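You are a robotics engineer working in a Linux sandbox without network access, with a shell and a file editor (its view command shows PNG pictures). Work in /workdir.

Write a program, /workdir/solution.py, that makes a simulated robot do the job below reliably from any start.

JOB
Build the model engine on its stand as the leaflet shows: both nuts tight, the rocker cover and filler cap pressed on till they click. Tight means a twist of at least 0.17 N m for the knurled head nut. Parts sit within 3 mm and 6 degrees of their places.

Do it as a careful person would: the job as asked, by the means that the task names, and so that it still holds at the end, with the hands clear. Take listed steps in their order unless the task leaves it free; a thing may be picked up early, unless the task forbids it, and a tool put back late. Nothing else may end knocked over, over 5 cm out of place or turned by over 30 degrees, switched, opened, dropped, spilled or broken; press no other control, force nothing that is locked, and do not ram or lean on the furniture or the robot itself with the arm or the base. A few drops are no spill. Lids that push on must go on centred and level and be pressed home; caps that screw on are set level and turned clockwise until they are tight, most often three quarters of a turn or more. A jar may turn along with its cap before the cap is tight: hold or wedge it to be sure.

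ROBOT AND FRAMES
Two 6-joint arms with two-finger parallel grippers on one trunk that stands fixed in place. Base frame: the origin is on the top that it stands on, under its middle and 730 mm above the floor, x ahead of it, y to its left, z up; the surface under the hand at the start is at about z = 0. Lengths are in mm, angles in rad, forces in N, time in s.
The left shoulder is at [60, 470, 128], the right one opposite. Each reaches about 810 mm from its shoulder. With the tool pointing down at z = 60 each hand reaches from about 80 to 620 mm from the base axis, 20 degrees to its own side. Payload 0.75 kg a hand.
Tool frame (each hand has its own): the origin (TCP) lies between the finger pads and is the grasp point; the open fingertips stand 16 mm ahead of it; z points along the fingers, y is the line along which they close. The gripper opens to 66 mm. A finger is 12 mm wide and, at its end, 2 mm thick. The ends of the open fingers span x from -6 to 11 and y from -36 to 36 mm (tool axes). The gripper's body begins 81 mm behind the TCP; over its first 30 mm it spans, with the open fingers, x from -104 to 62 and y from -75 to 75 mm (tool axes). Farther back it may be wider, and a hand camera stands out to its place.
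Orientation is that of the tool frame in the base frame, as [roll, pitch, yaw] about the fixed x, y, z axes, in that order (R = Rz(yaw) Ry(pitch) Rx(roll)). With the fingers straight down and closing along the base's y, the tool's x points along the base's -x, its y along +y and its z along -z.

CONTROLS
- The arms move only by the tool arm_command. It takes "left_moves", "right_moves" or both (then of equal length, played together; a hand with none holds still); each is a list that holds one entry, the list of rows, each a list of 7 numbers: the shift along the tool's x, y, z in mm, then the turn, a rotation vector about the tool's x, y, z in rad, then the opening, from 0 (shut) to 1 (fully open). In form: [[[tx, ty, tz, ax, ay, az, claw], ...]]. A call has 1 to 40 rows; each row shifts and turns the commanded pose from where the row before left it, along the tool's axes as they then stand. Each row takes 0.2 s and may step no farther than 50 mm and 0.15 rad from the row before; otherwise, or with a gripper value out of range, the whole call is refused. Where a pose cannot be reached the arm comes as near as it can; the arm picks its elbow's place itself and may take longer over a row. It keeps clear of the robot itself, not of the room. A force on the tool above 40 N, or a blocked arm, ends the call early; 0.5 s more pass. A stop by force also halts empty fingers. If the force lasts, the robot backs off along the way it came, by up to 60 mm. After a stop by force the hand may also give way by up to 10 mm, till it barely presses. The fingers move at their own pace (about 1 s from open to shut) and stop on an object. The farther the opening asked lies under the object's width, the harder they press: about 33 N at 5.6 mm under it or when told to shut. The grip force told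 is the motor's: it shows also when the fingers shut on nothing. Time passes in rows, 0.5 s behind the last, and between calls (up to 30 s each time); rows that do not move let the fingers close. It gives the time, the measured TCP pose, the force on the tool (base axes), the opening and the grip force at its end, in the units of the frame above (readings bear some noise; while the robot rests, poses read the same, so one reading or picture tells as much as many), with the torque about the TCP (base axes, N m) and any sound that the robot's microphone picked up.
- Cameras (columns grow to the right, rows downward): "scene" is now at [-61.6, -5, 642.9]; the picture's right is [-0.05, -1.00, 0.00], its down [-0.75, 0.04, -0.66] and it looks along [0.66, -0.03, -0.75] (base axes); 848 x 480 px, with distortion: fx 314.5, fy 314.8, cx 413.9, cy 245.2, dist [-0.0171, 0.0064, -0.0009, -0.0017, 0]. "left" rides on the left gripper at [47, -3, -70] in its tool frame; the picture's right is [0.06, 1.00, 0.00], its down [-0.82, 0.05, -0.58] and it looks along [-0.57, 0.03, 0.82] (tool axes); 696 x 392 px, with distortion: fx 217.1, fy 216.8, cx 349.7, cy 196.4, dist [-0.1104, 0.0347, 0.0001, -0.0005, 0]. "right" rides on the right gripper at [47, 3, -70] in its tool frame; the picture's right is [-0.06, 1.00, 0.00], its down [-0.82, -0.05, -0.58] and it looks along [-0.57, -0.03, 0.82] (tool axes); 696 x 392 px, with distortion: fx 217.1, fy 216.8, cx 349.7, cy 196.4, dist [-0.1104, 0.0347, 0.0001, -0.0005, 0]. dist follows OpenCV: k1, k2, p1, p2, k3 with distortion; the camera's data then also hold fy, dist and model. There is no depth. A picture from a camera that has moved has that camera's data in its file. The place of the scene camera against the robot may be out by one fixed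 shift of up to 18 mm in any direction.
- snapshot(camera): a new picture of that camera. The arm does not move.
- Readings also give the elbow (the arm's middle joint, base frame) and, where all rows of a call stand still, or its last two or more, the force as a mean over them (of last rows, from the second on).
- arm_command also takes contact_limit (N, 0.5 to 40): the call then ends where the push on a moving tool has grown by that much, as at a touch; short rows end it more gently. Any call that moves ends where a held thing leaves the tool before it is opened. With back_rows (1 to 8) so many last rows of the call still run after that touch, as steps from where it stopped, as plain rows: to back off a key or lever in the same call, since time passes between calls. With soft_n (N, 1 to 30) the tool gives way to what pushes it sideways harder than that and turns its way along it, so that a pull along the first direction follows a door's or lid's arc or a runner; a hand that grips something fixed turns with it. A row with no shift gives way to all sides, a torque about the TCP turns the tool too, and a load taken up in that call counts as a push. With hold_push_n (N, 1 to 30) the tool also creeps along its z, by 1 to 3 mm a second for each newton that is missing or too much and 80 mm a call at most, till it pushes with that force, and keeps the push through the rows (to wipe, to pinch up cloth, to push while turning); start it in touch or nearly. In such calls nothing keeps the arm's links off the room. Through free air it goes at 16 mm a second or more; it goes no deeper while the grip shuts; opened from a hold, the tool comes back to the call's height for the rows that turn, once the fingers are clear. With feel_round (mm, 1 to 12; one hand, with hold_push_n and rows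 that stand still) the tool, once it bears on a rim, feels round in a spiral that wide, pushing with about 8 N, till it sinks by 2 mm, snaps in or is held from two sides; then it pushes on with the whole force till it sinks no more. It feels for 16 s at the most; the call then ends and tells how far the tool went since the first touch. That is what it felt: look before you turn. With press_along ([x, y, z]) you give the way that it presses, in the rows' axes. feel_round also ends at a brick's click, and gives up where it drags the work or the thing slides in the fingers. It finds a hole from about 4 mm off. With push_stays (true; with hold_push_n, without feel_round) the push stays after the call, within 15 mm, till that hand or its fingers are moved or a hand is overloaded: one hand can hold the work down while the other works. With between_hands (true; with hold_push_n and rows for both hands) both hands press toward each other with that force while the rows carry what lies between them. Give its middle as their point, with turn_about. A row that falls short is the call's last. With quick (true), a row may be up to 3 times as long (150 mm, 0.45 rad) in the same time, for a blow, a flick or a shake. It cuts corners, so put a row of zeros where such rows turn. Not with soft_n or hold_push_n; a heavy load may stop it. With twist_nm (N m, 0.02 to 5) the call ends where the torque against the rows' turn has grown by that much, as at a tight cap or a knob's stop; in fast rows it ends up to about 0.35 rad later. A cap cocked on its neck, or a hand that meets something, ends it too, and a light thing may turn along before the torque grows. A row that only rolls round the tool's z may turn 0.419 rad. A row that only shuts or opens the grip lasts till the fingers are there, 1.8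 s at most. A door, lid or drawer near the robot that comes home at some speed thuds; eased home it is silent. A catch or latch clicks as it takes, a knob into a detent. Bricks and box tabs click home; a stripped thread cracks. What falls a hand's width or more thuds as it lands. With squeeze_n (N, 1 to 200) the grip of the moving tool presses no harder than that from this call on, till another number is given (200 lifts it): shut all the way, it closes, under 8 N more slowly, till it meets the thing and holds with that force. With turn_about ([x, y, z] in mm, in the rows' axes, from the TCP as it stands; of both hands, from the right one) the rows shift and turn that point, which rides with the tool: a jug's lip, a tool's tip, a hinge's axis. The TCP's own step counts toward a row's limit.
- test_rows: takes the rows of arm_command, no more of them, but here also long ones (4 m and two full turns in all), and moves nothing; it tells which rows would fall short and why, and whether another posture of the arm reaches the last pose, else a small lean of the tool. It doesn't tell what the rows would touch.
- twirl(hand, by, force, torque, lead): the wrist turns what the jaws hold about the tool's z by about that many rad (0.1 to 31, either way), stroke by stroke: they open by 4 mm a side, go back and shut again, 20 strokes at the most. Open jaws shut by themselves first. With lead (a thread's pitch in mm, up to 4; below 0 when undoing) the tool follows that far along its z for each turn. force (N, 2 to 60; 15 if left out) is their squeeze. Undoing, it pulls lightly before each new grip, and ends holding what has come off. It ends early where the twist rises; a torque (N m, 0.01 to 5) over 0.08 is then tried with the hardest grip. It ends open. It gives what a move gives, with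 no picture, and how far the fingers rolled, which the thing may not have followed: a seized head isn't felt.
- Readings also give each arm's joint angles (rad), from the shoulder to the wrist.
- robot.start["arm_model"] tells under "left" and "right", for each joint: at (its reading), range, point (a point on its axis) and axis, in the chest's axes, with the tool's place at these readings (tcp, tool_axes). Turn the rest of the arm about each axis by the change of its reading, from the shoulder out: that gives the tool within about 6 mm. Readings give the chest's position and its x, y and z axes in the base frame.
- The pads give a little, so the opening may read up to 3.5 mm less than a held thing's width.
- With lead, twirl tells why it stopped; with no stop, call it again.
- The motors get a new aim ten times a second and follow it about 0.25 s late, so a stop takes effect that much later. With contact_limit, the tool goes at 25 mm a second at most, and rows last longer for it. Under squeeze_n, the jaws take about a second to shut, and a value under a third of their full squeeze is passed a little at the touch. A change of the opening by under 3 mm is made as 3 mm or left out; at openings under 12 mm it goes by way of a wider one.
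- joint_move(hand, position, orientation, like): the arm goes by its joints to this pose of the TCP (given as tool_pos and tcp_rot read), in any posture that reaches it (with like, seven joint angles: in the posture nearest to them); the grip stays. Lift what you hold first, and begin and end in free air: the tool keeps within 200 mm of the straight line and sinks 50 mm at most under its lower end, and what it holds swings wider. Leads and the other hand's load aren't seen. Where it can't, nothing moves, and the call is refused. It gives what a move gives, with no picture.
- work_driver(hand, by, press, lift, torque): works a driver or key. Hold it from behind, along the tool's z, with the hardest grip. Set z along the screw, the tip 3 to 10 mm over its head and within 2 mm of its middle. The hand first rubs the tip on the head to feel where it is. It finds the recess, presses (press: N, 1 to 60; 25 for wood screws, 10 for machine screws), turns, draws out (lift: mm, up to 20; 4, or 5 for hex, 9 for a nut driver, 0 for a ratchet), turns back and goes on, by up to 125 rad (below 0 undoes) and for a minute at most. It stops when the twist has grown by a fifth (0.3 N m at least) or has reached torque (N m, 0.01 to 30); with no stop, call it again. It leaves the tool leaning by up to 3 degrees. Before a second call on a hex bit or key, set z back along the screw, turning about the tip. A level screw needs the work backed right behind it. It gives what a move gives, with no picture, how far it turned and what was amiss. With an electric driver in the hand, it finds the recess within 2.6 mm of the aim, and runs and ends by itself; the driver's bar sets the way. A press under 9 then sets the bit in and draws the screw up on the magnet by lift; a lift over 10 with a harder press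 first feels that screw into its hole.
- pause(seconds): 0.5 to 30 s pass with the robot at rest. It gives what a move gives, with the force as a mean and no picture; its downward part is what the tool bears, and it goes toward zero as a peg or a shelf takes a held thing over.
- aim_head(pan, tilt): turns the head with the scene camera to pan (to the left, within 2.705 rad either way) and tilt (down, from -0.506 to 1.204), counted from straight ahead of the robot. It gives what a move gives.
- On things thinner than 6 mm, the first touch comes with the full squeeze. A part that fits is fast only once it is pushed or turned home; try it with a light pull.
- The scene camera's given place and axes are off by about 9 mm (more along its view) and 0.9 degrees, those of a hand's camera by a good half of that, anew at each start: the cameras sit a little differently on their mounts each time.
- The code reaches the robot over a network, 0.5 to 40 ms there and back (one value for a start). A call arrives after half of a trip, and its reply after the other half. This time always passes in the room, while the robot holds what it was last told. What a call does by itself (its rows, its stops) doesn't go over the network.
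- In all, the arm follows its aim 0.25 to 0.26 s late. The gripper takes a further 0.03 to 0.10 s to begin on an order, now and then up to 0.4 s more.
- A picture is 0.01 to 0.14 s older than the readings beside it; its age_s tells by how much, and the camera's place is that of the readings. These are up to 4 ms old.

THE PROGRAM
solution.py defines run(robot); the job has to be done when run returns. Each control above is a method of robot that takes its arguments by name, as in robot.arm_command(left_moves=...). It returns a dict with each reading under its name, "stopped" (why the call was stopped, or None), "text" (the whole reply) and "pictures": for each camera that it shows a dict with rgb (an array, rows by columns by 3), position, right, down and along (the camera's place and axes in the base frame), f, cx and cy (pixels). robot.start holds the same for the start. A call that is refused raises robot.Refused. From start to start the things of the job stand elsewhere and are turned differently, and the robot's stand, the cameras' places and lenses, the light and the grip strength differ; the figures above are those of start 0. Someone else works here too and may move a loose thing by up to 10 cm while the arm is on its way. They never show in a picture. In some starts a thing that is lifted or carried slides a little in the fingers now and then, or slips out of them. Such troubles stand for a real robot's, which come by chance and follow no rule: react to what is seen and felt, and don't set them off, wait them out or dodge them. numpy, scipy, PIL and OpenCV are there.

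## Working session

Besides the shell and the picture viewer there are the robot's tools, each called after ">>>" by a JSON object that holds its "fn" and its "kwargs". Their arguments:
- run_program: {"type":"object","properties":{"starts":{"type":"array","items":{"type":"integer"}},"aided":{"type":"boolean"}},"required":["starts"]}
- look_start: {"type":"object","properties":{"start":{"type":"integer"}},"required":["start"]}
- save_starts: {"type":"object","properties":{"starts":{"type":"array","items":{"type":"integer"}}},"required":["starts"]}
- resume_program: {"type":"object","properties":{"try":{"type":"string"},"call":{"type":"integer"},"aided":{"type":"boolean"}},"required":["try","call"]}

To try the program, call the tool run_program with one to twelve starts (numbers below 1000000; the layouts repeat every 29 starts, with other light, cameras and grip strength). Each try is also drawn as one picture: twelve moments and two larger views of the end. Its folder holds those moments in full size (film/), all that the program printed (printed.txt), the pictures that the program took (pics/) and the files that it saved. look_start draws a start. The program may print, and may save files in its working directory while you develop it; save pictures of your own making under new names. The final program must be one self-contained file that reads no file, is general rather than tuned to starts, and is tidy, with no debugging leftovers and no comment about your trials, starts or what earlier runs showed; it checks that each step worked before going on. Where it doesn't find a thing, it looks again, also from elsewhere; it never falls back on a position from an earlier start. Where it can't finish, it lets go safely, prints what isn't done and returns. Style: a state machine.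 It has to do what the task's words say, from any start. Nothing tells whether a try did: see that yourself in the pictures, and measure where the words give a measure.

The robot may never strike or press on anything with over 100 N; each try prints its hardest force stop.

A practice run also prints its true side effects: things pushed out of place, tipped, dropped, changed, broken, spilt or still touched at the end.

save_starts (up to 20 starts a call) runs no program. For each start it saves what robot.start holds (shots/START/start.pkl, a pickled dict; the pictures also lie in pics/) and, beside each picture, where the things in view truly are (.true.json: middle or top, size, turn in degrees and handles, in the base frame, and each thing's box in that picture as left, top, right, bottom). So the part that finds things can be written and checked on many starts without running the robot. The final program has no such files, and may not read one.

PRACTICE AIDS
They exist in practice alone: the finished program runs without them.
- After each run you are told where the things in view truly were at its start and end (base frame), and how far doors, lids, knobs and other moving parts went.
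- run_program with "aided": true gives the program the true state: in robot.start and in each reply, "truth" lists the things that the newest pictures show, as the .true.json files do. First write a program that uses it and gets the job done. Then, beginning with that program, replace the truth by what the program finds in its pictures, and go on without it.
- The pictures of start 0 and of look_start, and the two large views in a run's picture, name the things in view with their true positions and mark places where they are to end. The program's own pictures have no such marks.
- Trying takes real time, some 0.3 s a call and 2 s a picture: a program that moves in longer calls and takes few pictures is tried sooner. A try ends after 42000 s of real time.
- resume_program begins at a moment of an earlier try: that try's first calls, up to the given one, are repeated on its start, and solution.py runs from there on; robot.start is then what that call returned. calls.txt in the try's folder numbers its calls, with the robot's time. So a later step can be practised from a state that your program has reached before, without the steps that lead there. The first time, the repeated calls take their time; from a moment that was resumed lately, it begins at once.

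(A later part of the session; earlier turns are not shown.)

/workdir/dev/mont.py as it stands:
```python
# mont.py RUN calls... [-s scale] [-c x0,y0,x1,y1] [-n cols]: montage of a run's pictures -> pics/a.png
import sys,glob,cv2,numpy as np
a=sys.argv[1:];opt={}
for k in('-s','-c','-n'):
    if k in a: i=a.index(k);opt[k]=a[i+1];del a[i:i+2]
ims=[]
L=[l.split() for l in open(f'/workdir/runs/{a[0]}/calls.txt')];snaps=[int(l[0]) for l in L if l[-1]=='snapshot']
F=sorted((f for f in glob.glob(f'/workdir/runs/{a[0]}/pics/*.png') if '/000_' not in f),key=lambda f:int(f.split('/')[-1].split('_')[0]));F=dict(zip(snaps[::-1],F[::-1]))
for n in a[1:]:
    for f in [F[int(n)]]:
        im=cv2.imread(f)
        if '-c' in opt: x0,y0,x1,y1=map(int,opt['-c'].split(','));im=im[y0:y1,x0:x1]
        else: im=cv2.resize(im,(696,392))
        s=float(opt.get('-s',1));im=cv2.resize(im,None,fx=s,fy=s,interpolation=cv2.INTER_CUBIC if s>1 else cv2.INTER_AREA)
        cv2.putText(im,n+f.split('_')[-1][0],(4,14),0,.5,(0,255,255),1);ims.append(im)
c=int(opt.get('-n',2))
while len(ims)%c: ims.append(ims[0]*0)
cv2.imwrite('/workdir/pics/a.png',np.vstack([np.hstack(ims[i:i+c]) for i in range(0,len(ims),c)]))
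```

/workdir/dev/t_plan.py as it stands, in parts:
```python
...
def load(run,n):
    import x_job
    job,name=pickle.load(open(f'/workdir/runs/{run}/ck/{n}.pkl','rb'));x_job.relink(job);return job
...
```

View /workdir/runs/070_start498/film.png

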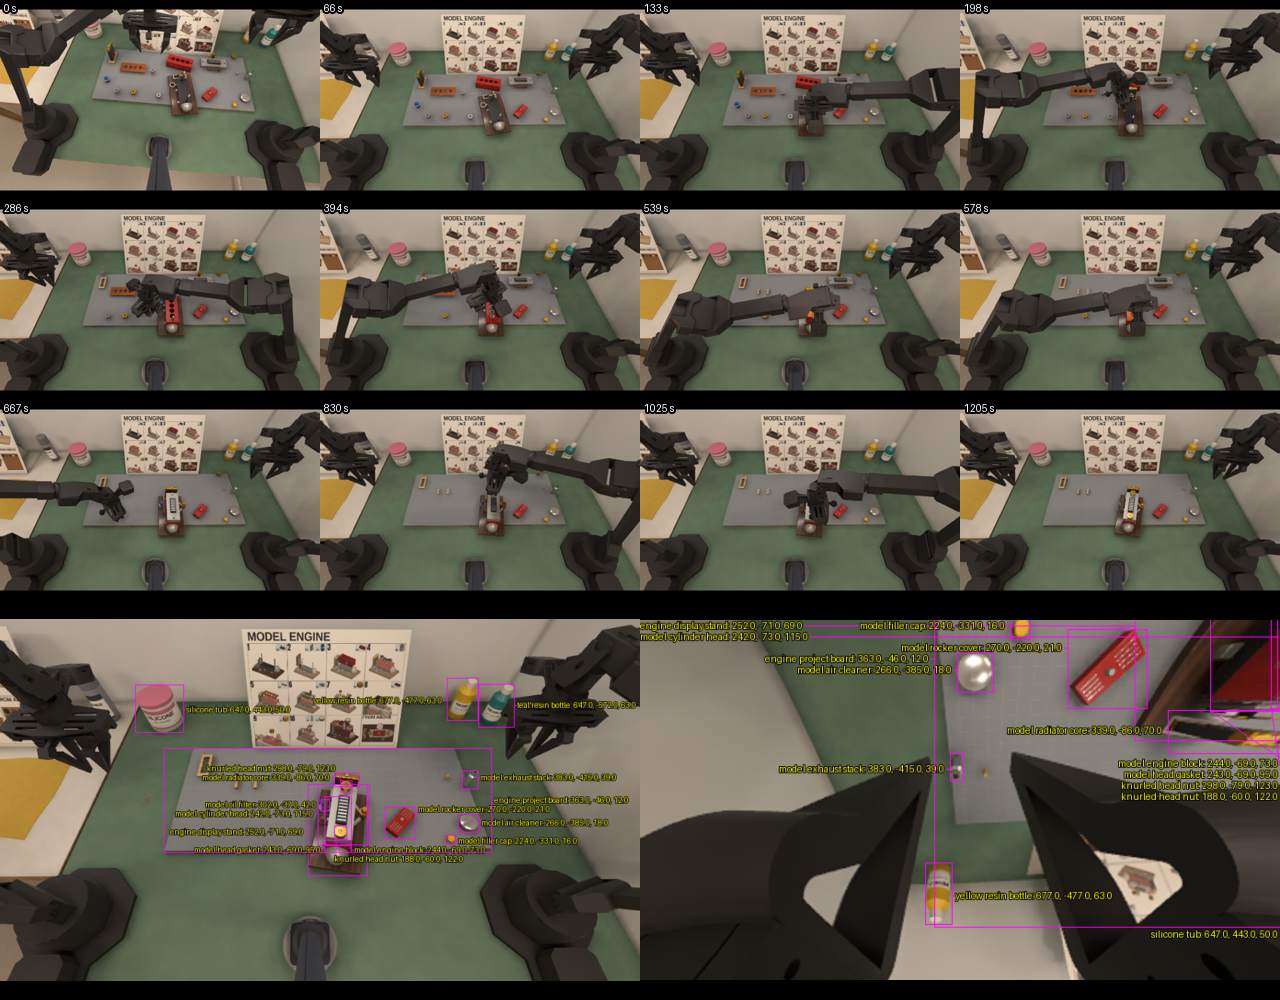

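```bash
cd /workdir && sed -n '760,1022p' runs/070_start498/calls.txt | awk '{printf "%s:%s:%s  ", $1,$2,substr($NF,1,5)} NR%12==0{print ""}'; echo; cat dev/runs.py | head -40; ls runs/070_start498/pics | tail -24
```

```text
760:863.7:test_  761:863.7:test_  762:863.7:test_  763:863.7:test_  764:863.8:test_  765:863.8:test_  766:863.8:test_  767:863.8:test_  768:863.8:test_  769:863.8:test_  770:863.8:test_  771:863.8:test_  
772:863.9:test_  773:863.9:test_  774:863.9:test_  775:863.9:test_  776:863.9:test_  777:863.9:test_  778:863.9:test_  779:863.9:test_  780:864.0:test_  781:864.0:test_  782:864.0:test_  783:864.0:test_  
784:864.0:test_  785:864.0:test_  786:864.0:test_  787:864.0:test_  788:864.1:test_  789:864.1:test_  790:864.1:test_  791:864.1:test_  792:864.1:test_  793:864.1:test_  794:864.1:test_  795:864.1:test_  
796:864.1:test_  797:864.2:test_  798:864.2:test_  799:864.2:test_  800:864.2:test_  801:864.2:test_  802:864.2:test_  803:864.2:test_  804:868.1:arm_c  805:868.2:snaps  806:869.4:arm_c  807:869.5:snaps  
808:870.8:arm_c  809:870.9:snaps  810:872.0:arm_c  811:873.4:arm_c  812:873.4:snaps  813:875.1:arm_c  814:875.1:snaps  815:875.2:snaps  816:879.3:arm_c  817:879.3:snaps  818:881.0:arm_c  819:881.0:snaps  
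820:883.0:arm_c  821:883.0:snaps  822:884.9:arm_c  823:884.9:snaps  824:886.9:arm_c  825:886.9:snaps  826:888.4:arm_c  827:889.3:arm_c  828:890.2:arm_c  829:891.1:arm_c  830:891.1:snaps  831:892.7:arm_c  
832:894.2:arm_c  833:895.6:arm_c  834:896.7:arm_c  835:898.6:arm_c  836:898.6:snaps  837:900.5:arm_c  838:902.2:arm_c  839:904.3:arm_c  840:908.6:arm_c  841:910.0:arm_c  842:911.2:arm_c  843:914.4:arm_c  
844:914.4:snaps  845:916.3:arm_c  846:918.2:arm_c  847:922.5:arm_c  848:924.3:arm_c  849:925.6:arm_c  850:928.7:arm_c  851:928.7:snaps  852:930.7:arm_c  853:932.4:arm_c  854:934.3:arm_c  855:940.3:arm_c  
856:941.8:arm_c  857:943.1:arm_c  858:946.2:arm_c  859:946.3:snaps  860:948.2:arm_c  861:949.9:arm_c  862:952.0:arm_c  863:956.3:arm_c  864:958.1:arm_c  865:959.4:arm_c  866:962.5:arm_c  867:962.5:snaps  
868:964.6:arm_c  869:966.5:arm_c  870:969.6:arm_c  871:971.4:arm_c  872:972.7:arm_c  873:975.8:arm_c  874:975.9:snaps  875:977.8:arm_c  876:978.7:arm_c  877:980.8:arm_c  878:990.1:arm_c  879:991.6:arm_c  
880:993.0:arm_c  881:996.1:arm_c  882:996.1:snaps  883:998.0:arm_c  884:1000.0:arm_c  885:1009.0:arm_c  886:1010.5:arm_c  887:1011.8:arm_c  888:1014.9:arm_c  889:1014.9:snaps  890:1016.7:arm_c  891:1018.8:arm_c  
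892:1024.6:arm_c  893:1024.6:test_  894:1025.6:joint  895:1028.3:arm_c  896:1028.3:test_  897:1029.0:joint  898:1030.3:arm_c  899:1032.0:arm_c  900:1032.0:snaps  901:1033.9:arm_c  902:1035.2:arm_c  903:1036.9:arm_c  
904:1038.2:arm_c  905:1039.9:arm_c  906:1041.2:arm_c  907:1043.0:arm_c  908:1044.3:arm_c  909:1046.0:arm_c  910:1047.3:arm_c  911:1049.0:arm_c  912:1050.3:arm_c  913:1052.0:arm_c  914:1053.3:arm_c  915:1055.0:arm_c  
916:1056.3:arm_c  917:1057.8:pause  918:1058.7:arm_c  919:1059.6:arm_c  920:1060.3:arm_c  921:1060.3:snaps  922:1062.2:arm_c  923:1063.5:arm_c  924:1065.3:arm_c  925:1066.6:arm_c  926:1068.3:arm_c  927:1069.6:arm_c  
928:1071.3:arm_c  929:1072.6:arm_c  930:1074.3:arm_c  931:1075.6:arm_c  932:1077.3:arm_c  933:1078.6:arm_c  934:1080.3:arm_c  935:1081.7:arm_c  936:1083.4:arm_c  937:1084.7:arm_c  938:1086.2:pause  939:1087.1:arm_c  
940:1088.2:arm_c  941:1088.9:arm_c  942:1088.9:snaps  943:1090.8:arm_c  944:1092.1:arm_c  945:1093.8:arm_c  946:1095.1:arm_c  947:1096.8:arm_c  948:1098.1:arm_c  949:1099.8:arm_c  950:1101.2:arm_c  951:1102.9:arm_c  
952:1104.2:arm_c  953:1105.9:arm_c  954:1107.2:arm_c  955:1108.9:arm_c  956:1110.2:arm_c  957:1111.9:arm_c  958:1113.2:arm_c  959:1114.7:pause  960:1115.6:arm_c  961:1116.5:arm_c  962:1117.4:arm_c  963:1117.4:snaps  
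964:1119.3:arm_c  965:1120.6:arm_c  966:1122.5:arm_c  967:1123.8:arm_c  968:1125.5:arm_c  969:1126.8:arm_c  970:1128.5:arm_c  971:1129.8:arm_c  972:1131.5:arm_c  973:1132.8:arm_c  974:1134.5:arm_c  975:1135.8:arm_c  
976:1137.5:arm_c  977:1138.8:arm_c  978:1140.5:arm_c  979:1141.8:arm_c  980:1143.4:pause  981:1144.3:arm_c  982:1145.2:arm_c  983:1145.9:arm_c  984:1145.9:snaps  985:1147.8:arm_c  986:1149.1:arm_c  987:1150.8:arm_c  
988:1152.1:arm_c  989:1153.8:arm_c  990:1155.1:arm_c  991:1156.8:arm_c  992:1158.1:arm_c  993:1159.8:arm_c  994:1161.1:arm_c  995:1162.8:arm_c  996:1164.2:arm_c  997:1165.9:arm_c  998:1167.2:arm_c  999:1168.9:arm_c  
1000:1170.2:arm_c  1001:1171.7:pause  1002:1172.6:arm_c  1003:1173.5:arm_c  1004:1174.2:arm_c  1005:1174.2:snaps  1006:1176.1:arm_c  1007:1177.2:arm_c  1008:1178.9:arm_c  1009:1180.2:arm_c  1010:1182.0:arm_c  1011:1183.4:arm_c  
1012:1185.1:arm_c  1013:1186.2:arm_c  1014:1187.9:arm_c  1015:1189.2:arm_c  1016:1190.9:arm_c  1017:1192.2:arm_c  1018:1193.9:arm_c  1019:1195.2:arm_c  1020:1196.9:arm_c  1021:1198.0:arm_c  1022:1205.4:arm_c  
import glob,pickle,json,cv2,numpy as np,os
def rundir(r): return f'/workdir/runs/{r}' if os.path.isdir(f'/workdir/runs/{r}') else sorted(glob.glob(f'/workdir/runs/{r}*'))[-1]
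class Run:
    def __init__(s,r):
        s.d=rundir(r);s.calls,s.views=pickle.load(open(s.d+'/rec.pkl','rb'));s.by={c[0]:c for c in s.calls}
        fs=sorted(glob.glob(s.d+'/pics/*.png'),key=lambda f:int(os.path.basename(f).split('_')[0]));sn=[c[0] for c in s.calls if c[1]=='snapshot'];s.files=dict(zip(sn,fs[len(fs)-len(sn):]))
    def pic(s,n):
        d=json.load(open(s.files[n][:-3]+'json'));d['rgb']=cv2.imread(s.files[n])[...,::-1].copy();return d
871_right.json
871_right.png
877_right.json
877_right.png
885_right.json
885_right.png
893_right.json
893_right.png
901_right.json
901_right.png
909_right.json
909_right.png
917_right.json
917_right.png
925_right.json
925_right.png
932_right.json
932_right.png
944_right.json
944_right.png
965_right.json
965_right.png
987_right.json
987_right.png
```

```bash
cd /workdir && cat src/j_plan.py
```

```text
from i_finding import *
# ----------------------------------------------------------------------------
# Room for the hand, and ways through the air
# ----------------------------------------------------------------------------

PARKED = {'left': pose((270, 380, 230), DOWN), 'right': pose((300, -400, 230), DOWN)}


class Relief:
    """The height of everything on the table, in cells of 1 mm, widened by several margins."""

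    CORNER, CELLS = np.array([-100.0, -700.0]), (850, 1400)
    MARGINS = (1, 3, 7, 14)
    CLUTTER, MAST = lattice((250, 400), (-700, 700), [150]), 55 * ring(12) + 700 * Z

    def __init__(self, world, *without, reserved=()):
        board = [lattice(*np.outer(BOARD_HALF, (-1, 1)), [BOARD_TOP]), self.CLUTTER] + FIXTURES.pieces()
        pieces = [apply(world.board.world, corners) for corners in board] + ROBOT.pieces() + [self.MAST, *reserved]
        pieces += [apply(part.world, corners) for part in {world.stand, world.leaflet, *world.present()} - {*without}
                   for corners in part.kind.shape.pieces() if not (part.mounted and part.name == 'gasket')]
        heights = np.zeros(self.CELLS, np.int16)
        for corners in sorted(pieces, key=lambda corners: corners[:, 2].max()):
            hull = cv2.convexHull((corners[:, 1::-1] - self.CORNER[::-1]).round().astype(np.int32))
            cv2.fillConvexPoly(heights, hull, round(corners[:, 2].max()))
        self.maps = [cv2.dilate(heights, cv2.getStructuringElement(cv2.MORPH_ELLIPSE, (2 * m + 1,) * 2))
                     for m in self.MARGINS]

    def cells(self, points):
        cells = np.clip((points[..., :2] - self.CORNER + 0.5).astype(int), 0, np.array(self.CELLS) - 1)
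        return cells[..., 0], cells[..., 1]

    def room(self, points, shyness=1.0):
        """The widest margin that the points keep; shyness is the share of it that they need below them too."""
        cells = self.cells(points)
        for margin, heights in zip(self.MARGINS[::-1], self.maps[::-1]):
            if (points[..., 2] - shyness * margin > heights[cells] - 0.6).all():
                return margin
        return 0

    def clearance(self, points):
        """How far points lie from the nearest thing that stands on the board or the table."""
        bare = self.maps[0] < BOARD_TOP + 3
        return cv2.distanceTransform(bare.astype(np.uint8), cv2.DIST_L2, 5)[self.cells(points)]


def awkwardness(arm, relief, tool, rise, points, slant=0.35):
    """A cost for working at a pose and coming to it from above; infinite where that can't be done."""
    if tool[2, 2] > -0.6 or abs(tool[2, 1]) > slant:
        return np.inf
    strain = arm.strain(pose(rise * Z) @ tool)
    if strain > 1:
        return np.inf
    strain = max(strain, arm.strain(tool))
    room = relief.room(apply(tool, points) + 3 * Z, np.clip((TIP - points[:, 2] - 8) / 40, 0, 1))
    if strain > 1 or not room:
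        return np.inf
    return 2 * strain ** 2 + 3 / room + 0.1 * abs(arm.tool.motors_for(tool)[5]) + 3 * abs(tool[2, 1])


def lifted(arm, tool, height=0):
    """The pose raised to a height, and drawn in towards the shoulder as far as it takes to reach it."""
    tool = pose(max(height - tool[2, 3], 0) * Z) @ tool
    wrist = apply(tool, -arm.linkage.links[2] * Z) - arm.linkage.shoulder
    beyond = length(wrist[:2]) - np.sqrt(max((arm.WRIST_REACH - 0.5) ** 2 - wrist[2] ** 2, 0))
    return pose(-max(beyond, 0) * unit(wrist * (1, 1, 0))) @ tool


def leaned(arm, tool, point):
    """The pose leant outward about a point of the tool, as far as it takes to reach it with a little to spare."""
    pivot, wrist = apply(tool, [point, -arm.linkage.links[2] * Z])
    beyond = max(length(wrist - arm.linkage.shoulder) - arm.WRIST_REACH + 4, 0)
    lever = cross(wrist - pivot, unit(wrist - arm.linkage.shoulder))
    return pose(pivot, rot(-beyond * lever / (lever @ lever))) @ pose(-pivot) @ tool


def air_way(arm, relief, goal, points):
    """Motor angles that go up as far as needed, across and down to the goal."""
    here, best = arm.tool.world, None
    lowest = min(here[2, 3], goal[2, 3], 300)
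    if length((goal - here)[:2, 3]) > 40:
        lowest = max(lowest, 80 - (points @ here[2, :3]).min())
    for height in np.arange(lowest, 330, 25):
        up, over = lifted(arm, here, height), lifted(arm, goal, height)
        shares = np.linspace(0, 1, 6)
        rise = [arm.tool.motors_for(blend(here, up, s)) for s in shares]
        fall = [arm.tool.motors_for(blend(over, goal, s)) for s in shares]
        way = arm.within_range(np.vstack([rise[:-1], np.linspace(rise[-1], fall[0], 50), fall[1:]]))
        tools = np.array([arm.tool.world_at(q) for q in way])
        rooms = [relief.room(apply(tool, points)) for tool in tools[5:-5]]
        cost = np.mean(1 / (np.array(rooms) + 0.01)) + height / 5000
        if best is None or cost < best[0]:
            best = cost, way, tools
        if min(rooms) == relief.MARGINS[-1]:
            break
    _, way, tools = best
    steps = np.array([twist_of(inverse(a) @ b) for a, b in zip(tools, tools[1:])])
    rows = np.r_[0, np.cumsum(np.maximum(length(steps[:, :3]) / 40, length(steps[:, 3:]) / 0.13) + 1e-6)]
    ticks = np.arange(int(rows[-1]) + 3)
    ticks = np.cumsum(np.minimum(np.minimum(ticks + 1, ticks[::-1] + 0.4), 2.4))
    return np.array([np.interp(ticks / ticks[-1] * rows[-1], rows, q) for q in way.T]).T


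def fly(world, arm, goal):
    """Takes a hand, with what it holds, through the air to a pose; nothing may pass between its fingers."""
    held = next((part for part in world.present() if part.parent is arm.tool), None)
    width = round(max(arm.width, arm.opening))
    between = [finger_points(share * width, side, 3) for share, side in product((0.2, 0.6), (-1, 1))]
    points = np.vstack([hand_points(width), *between])
    if held:
        points = np.vstack([points, apply(held.local, held.kind.shape.filling(10))])
    arm.follow(air_way(arm, Relief(world, held), goal, points), 1)


def park(world, but=None):
    for arm in world.arms:
        if arm is not but and length((arm.tool.world - PARKED[arm.side])[:3, 3]) > 45:
            fly(world, arm, PARKED[arm.side])


def viewpoint(world, place, lowest=85, unlike=(), subject=None):
    """An arm and a pose from which its camera sees a place from close by, and not from where it was seen before."""
    options, relief = [], Relief(world)
    screens = [(part.kind.shape, inverse(part.world)) for part in world.present()
               if part is not subject and length(part.middle - place) < 160]
    around = place + 12 * ring(6)
    for arm in world.arms:
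        for turn, lean, height in lattice((0, -50, 50, -100, 100, -140, 140), (0, 20, 35), lowest + np.r_[0, 30, 80]):
            axes = rot(bearing(place - arm.linkage.shoulder) * Z) @ rot(-lean * DEG * Y) @ rot(turn * DEG * Z) @ DOWN
            tool = lifted(arm, pose(place + height * Z - axes @ (-0.15 * height, 0, height) * (1, 1, 0), axes))
            eye = (tool @ arm.camera.local)[:3, 3]
            cost = awkwardness(arm, relief, tool, 0, hand_points(WIDEST) + 15 * Z) + length(eye - place) / 50
            cost += lean / 60 + length((tool - arm.tool.world)[:3, 3]) / 700 + abs(turn) / 300
            cost += sum(3 * shape.hides(apply(into, around), apply(into, eye), 0).mean() for shape, into in screens)
            cost += sum(5 * max(0.7 - length(unit(eye - place) - unit(old - place)), 0) for old in unlike)
            options.append((cost, arm, tool))
    options.sort(key=lambda option: option[0])
    return next(((arm, tool) for cost, arm, tool in options if cost < np.inf and arm.may_go(tool)), (None, None))


def visit(world, place, *focus, **how):
    """Looks at a place with a hand's camera; gives nothing where none can get there."""
    arm, tool = viewpoint(world, place, **how)
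    if arm:
        park(world, arm)
        arm.opening = WIDEST
        fly(world, arm, tool)
        return world.look(arm, *focus)


# ----------------------------------------------------------------------------
# Planning how to take a part and where to put it
# ----------------------------------------------------------------------------


@dataclass(eq=False)
class Grasp:
    tool: np.ndarray    # the tool's pose in the part's frame
    width: float
    cost: float = 0.0

    @property
    def opening(self):
        return min(self.width + 14, WIDEST)


def gripping(hold, lean, depth):
    """The tool's pose that leans about the y axis of a hold, with the fingertips so far beyond it."""
    return hold @ pose(NIL, DOWN @ rot(lean * Y)) @ pose((-2.5, 0, depth - TIP))


def grasps_of(kind, leans):
    """The hand leans about the line of closing; beyond 30 degrees it takes a part by the very tips."""
    grasps = []
    for lean, lowest in product(np.multiply(leans, DEG), {kind.lowest, max(kind.lowest, 0)}):
        depth = (kind.pinch - lowest - 5 * abs(np.sin(lean))) / np.cos(lean) if abs(lean) < 31 * DEG else 5.0
        seen_end_on = kind.height > 50 and 15 * DEG < lean < 45 * DEG
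        cost = 3 * abs(lean) + 2 * seen_end_on + 3 * (lowest > kind.lowest)
        grasps.append(Grasp(gripping(pose((kind.along, 0, kind.pinch)), lean, depth), kind.width, cost))
    return grasps


def turning_grasps(kind, leans):
    """Grasps from any side from which the hand does not run into the part."""
    if not kind.holds:
        return grasps_of(kind, leans)
    grasps = [Grasp(gripping(hold, lean * DEG, 5), width) for hold, width in kind.holds for lean in leans]
    return [grasp for grasp in grasps if not any(
        kind.shape.contains(apply(grasp.tool, hand_points(width))).any() for width in (grasp.width + 2, grasp.opening))]


@dataclass
class Move:
    """A part's way from one pose to another in one grip."""
    cost: float = np.inf
    part: Part = None
    arm: Arm = None
    grasp: Grasp = None
    start: np.ndarray = None
    goal: np.ndarray = None
    mounts: bool = False


def cheapest(moves):
    return min([Move(), *moves], key=lambda move: move.cost)


class Planner:
    def __init__(self, world, part, seat=None):
        self.world, self.part, self.kind, self.seat = world, part, part.kind, seat
        self.relief, self.bulk = Relief(world, part), part.kind.shape.filling(10)
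        self.grasps = grasps_of(part.kind, (0, 10, -10, 20, -20, 30, -30) + (40, -40) * (part.kind.ways == 2))

    def easiest(self, arm, grasp, choices, opening, rise):
        """Of some poses of the part, each with a cost of its own, the easiest in a grasp."""
        best, slant = (np.inf, None), 0.72 if self.kind.holds else 0.35
        for cost, place in choices:
            if cost + 0.25 < best[0]:
                cost += awkwardness(arm, self.relief, place @ grasp.tool, rise, hand_points(opening), slant)
                if cost < best[0] and arm.may_go(place @ grasp.tool):
                    best = cost, place
        return best

    def takings(self, start, grasps):
        """The ways to pick the part up from a pose."""
        if self.kind.ways == ROUND and abs(start[2, 2]) < 0.99:
            start = start @ spin(bearing(start[2]))
        choices = [(0, start @ turn) for turn in self.kind.alike]
        for arm, grasp in product(self.world.arms, grasps):
            cost, place = self.easiest(arm, grasp, choices, grasp.opening, 40)
            if cost < np.inf:
                yield Move(cost, self.part, arm, grasp, place)

    @cached_property
    def mountings(self):
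        kind = self.kind
        choices = [(0, self.seat @ pose(kind.rest * Z) @ turn) for turn in kind.alike]
        return {(arm, grasp): self.easiest(arm, grasp, choices, kind.width + 7, kind.depth - kind.rest + 13)
                for arm, grasp in product(self.world.arms, self.grasps)}

    def direct(self, start):
        moves = []
        for move in self.takings(start, self.grasps):
            cost, goal = self.mountings[move.arm, move.grasp]
            moves.append(replace(move, cost=move.cost + cost + move.grasp.cost, goal=goal, mounts=True))
        return cheapest(moves)

    def free_places(self, reserved):
        places, relief = apply(self.world.board.world, BOARD_GRID), Relief(self.world, self.part, reserved=reserved)
        to_edge, size = (BOARD_HALF - np.abs(BOARD_GRID[:, :2])).min(1), self.kind.size
        room, chosen = np.minimum(relief.clearance(places), to_edge + 10), []
        while len(chosen) < 8 and room.max() > (size + 28 if len(chosen) > 3 else min(size, 45) + 8):
            chosen.append(places[room.argmax()])
            room[length(places - chosen[-1]) < 75] = 0
        return chosen

    def resting(self, place, axes):
        """The part's poses at a place, tilted like these axes, for all headings in which it has room."""
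        foot = (self.kind.shape.corners @ axes[2]).min() * Z + axes[:, 2] * self.kind.pinch * (1, 1, 0)
        poses = [pose(place) @ spin(heading * DEG) @ pose(-foot, axes) for heading in range(0, 360, 15)]
        return [rest for rest in poses if self.relief.room(apply(rest, self.bulk) + Z, 0) >= 7]

    def set_down(self, takings, choices):
        choices, best = sorted(choices, key=lambda choice: choice[0]), Move()
        for move in takings:
            if move.cost < best.cost:
                cost, goal = self.easiest(move.arm, move.grasp, choices, move.grasp.opening, 40)
                if goal is not None:
                    cost += sum(4 * (1 + (end @ move.grasp.tool)[2, 2]) for end in (move.start, goal))
                    best = cheapest([best, replace(move, cost=move.cost + cost, goal=goal)])
        return best

    def upright_goals(self, places):
        """Poses from which the part can be mounted, each with the cost of that."""
        kind, goals = self.kind, []
        foot = length(kind.shape.corners[kind.shape.corners[:, 2] < 1, :2]).min()
        slack = min(0.35 * np.arctan2(foot, kind.height / 2), 15 * DEG)
        for place in places:
            onward = self.direct(pose(place) @ spin(bearing(self.seat[:3, 0]))).cost
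            for share in (0, 0.5, -0.5, 1, -1) if kind.ways == ROUND else [0]:
                for goal in self.resting(place, rot(share * slack * Y)):
                    cost = onward if kind.ways == ROUND else self.direct(goal).cost
                    goals.append((cost + 1.5 * abs(share) + length(place - self.part.middle) / 600, goal))
        return goals

    def halfway_goals(self, places, attitudes, grasps):
        """Poses from which the part can be turned on in one of these grasps, each with the cost of that."""
        return [(2 * cheapest(self.takings(goal, grasps)).cost, goal)
                for place, axes in product(places, attitudes) for goal in self.resting(place, axes)]

    def detour(self, *reserved):
        """A move that stands the part up, or else gives it a quarter turn, or else only brings it into the open."""
        kind, start, places = self.kind, self.part.world, self.free_places(reserved)
        takings = sorted(self.takings(start, turning_grasps(kind, np.arange(-180, 180, 7.5))),
                         key=lambda move: move.cost)
        move = self.set_down(takings, self.upright_goals(places))
        if kind.thin or tilt_of(start) < 20 * DEG or not takings:
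            return move
        slanting = turning_grasps(kind, (45, -45, 135, -135))
        up = max((X, -X, Y, -Y, Z, -Z), key=start[2, :3].dot)
        for extra, attitudes, grasps in (
                (6, [rot(swing(end, Z)) for end in (X, -X)], [grasp for grasp in slanting if grasp.tool[2, 2] < -0.5]),
                (12, [start[:3, :3] @ rot(swing(up, start[2, :3]))], slanting)):
            if move.cost > extra + 3:
                other = self.set_down(takings, self.halfway_goals(places, attitudes, grasps))
                move = cheapest([move, replace(other, cost=other.cost + extra)])
        return move

    def next_move(self):
        """A part that leans on something may shift as it is taken, so it is rather stood up in the open first."""
        upright = tilt_of(self.part.world) < 7 * DEG
        move = self.direct(self.part.world) if upright or self.kind.ways != ROUND else Move()
        if move.arm and (self.kind.has_holder or (upright and move.cost < 6)):
            return move
        return cheapest([replace(move, cost=move.cost + 10 * (not upright)), self.detour()])


FINGERTIP = np.array([2.5, WIDEST / 2 + 2, TIP])


def piston_push(world, mouth):
    """An arm, its axes and the fingertip with which it can go down a bore."""
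    relief, options = Relief(world), []
    for arm, side, lean, heading in product(world.arms, (-1, 1), (0, 12, -12), range(0, 360, 15)):
        tip, axes = FINGERTIP * (1, side, 1), mouth[:3, :3] @ rot(heading * DEG * Z) @ DOWN @ rot(lean * DEG * Y)
        tool = pose(mouth[:3, 3] - axes @ tip, axes)
        travel = twist_of(inverse(arm.tool.world) @ tool)
        cost = awkwardness(arm, relief, pose(5 * Z) @ tool, 25, hand_points(WIDEST)) + abs(lean) / 10
        options.append((cost + length(travel[:3]) / 400 + length(travel[3:]) / 8, arm, axes, tip))
    cost, arm, axes, tip = min(options, key=lambda option: option[0])
    return arm if cost < np.inf else None, axes, tip


def over_nut(seat, roll):
    """The tool's pose for turning a nut, with the fingertips about as high as the valve gear."""
    return seat @ pose((6 + TIP) * Z) @ spin(roll) @ pose(NIL, DOWN)


def outward(arm, seat):
    return bearing(seat[:3, 3] - arm.linkage.shoulder) - bearing(seat[:3, 0])


def turning_strain(arm, seat):
    return arm.strain(pose(10 * Z) @ over_nut(seat, outward(arm, seat)))


class StandPlanner:
    """Plans a small shift of the stand, where the large parts and the nuts could not be reached on it otherwise."""

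    SHIFTS, TURNS = np.vstack([r * ring(24) for r in (20, 30, 42, 60, 80)]), (0, 12, -12, 24, -24, 36, -36)
    BULK, SUPPORTS = STAND.shape.filling(10), np.vstack([0.9 * STAND.shape.corners[:8:2], NIL])

    def __init__(self, world):
        self.world, self.start, self.needs = world, world.stand.world, []
        self.small = [part for part in world.present() if part.kind.ways == ROUND]
        self.relief = Relief(world, world.stand, *self.small)
        for part in world.present():
            if part.kind.host == 'stand' and part.kind.ways != ROUND:
                planner, over = Planner(world, part), pose(part.kind.seats[0]) @ pose((part.kind.depth + 15) * Z)
                self.needs.append([(move.arm, over @ turn @ move.grasp.tool) for turn in part.kind.alike
                                   for move in planner.takings(part.world, planner.grasps)])

    def strain(self, place):
        nuts = [min(turning_strain(arm, place @ pose((x, 0, HEAD_TOP))) for arm in self.world.arms) for x in STUDS]
        return max(nuts + [min(arm.strain(place @ tool) for arm, tool in need) for need in self.needs if need])

    def stays_level(self, place):
        """Neither its feet nor its middle may come up to the board's edge, from either side."""
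        before, after = (np.array([self.world.edge_near(point)[1] for point in apply(end, self.SUPPORTS)])
                         for end in (self.start, place))
        return (after * np.sign(before) > np.minimum(np.abs(before), (12, 12, 12, 12, 40)) - 1).all()

    def swept(self, place):
        return np.vstack([apply(blend(self.start, place, share), self.BULK) for share in (0.5, 1)])

    def in_the_way(self, place):
        swept = self.swept(place)[:, None, :2]
        return [part for part in self.small if length(part.middle - place[:3, 3]) < 200
                and length(swept - apply(part.world, part.kind.shape.corners)[:, :2]).min() < 9]

    def next_move(self, bearable):
        """The shift, or first the move of a small part that is in its way; none while the strain is bearable."""
        world, now, choices = self.world, self.strain(self.start), []
        if now < bearable:
            return Move()
        for shift, turn in product(self.SHIFTS, self.TURNS):
            goal = pose(self.start[:3, 3] + shift, rot(turn * DEG * Z) @ self.start[:3, :3])
            room = self.stays_level(goal) and self.relief.room(self.swept(goal) + 6 * Z, 0)
            if room >= 7 and (after := self.strain(goal)) < min(now - 0.1, 0.9):
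                choices.append((4 * after ** 2 + length(shift) / 40 + abs(turn) / 25 + 7 / room
                                + 3 * (len(self.in_the_way(goal)) + (length(shift) > 45) + (abs(turn) > 25)), goal))
        planner = Planner(world, world.stand)
        planner.relief = Relief(world)
        takings = list(planner.takings(self.start, planner.grasps))
        planner.relief = self.relief
        move = planner.set_down(takings, choices)
        if move.arm and (obstacles := self.in_the_way(move.goal)):
            return Planner(world, obstacles[0], move.goal @ pose(STUD_TOP * Z)).detour(self.swept(move.goal))
        return move
```

```bash
cd /workdir && python3 dev/mont.py 070_start498 882 889 900 921 942 1005 -n 2 && for n in 877 885 893 901 909 917 925 932 944 965 987; do python3 -c "
import json,numpy as np
d=json.load(open('runs/070_start498/pics/${n}_right.json'))
print($n,np.round(d['position'],1),np.round(d['along'],2),np.round(d['right'],2))"; done; ls runs/070_start498/pics | grep png | sort -n | tail -12
```

```text
877 [227.3 -47.  219.9] [-0.44 -0.32 -0.84] [ 0.54 -0.84  0.04]
885 [226.4 -47.8 225.9] [-0.44 -0.32 -0.84] [ 0.54 -0.84  0.03]
893 [227.1 -49.1 226. ] [-0.44 -0.32 -0.84] [ 0.54 -0.84  0.04]
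901 [226.1 -49.4 226.3] [-0.44 -0.32 -0.84] [ 0.54 -0.84  0.03]
909 [226.7 -50.4 226. ] [-0.44 -0.31 -0.84] [ 0.54 -0.84  0.03]
917 [226.2 -49.7 226.4] [-0.44 -0.31 -0.84] [ 0.54 -0.84  0.03]
925 [225.5 -50.  224.6] [-0.44 -0.32 -0.84] [ 0.54 -0.84  0.03]
932 [226.2 -50.2 224.8] [-0.44 -0.32 -0.84] [ 0.54 -0.84  0.04]
944 [227.4 -54.7 224.5] [-0.46 -0.28 -0.84] [ 0.46 -0.89  0.03]
965 [225.7 -51.1 224.3] [-0.44 -0.33 -0.84] [ 0.55 -0.83  0.04]
987 [225.6 -49.3 225.3] [-0.43 -0.33 -0.84] [ 0.57 -0.82  0.03]
893_right.png
901_right.png
909_right.png
917_right.png
925_right.png
932_right.png
944_right.png
965_right.png
987_right.png
1008_right.png
1030_right.png
1051_right.png
```

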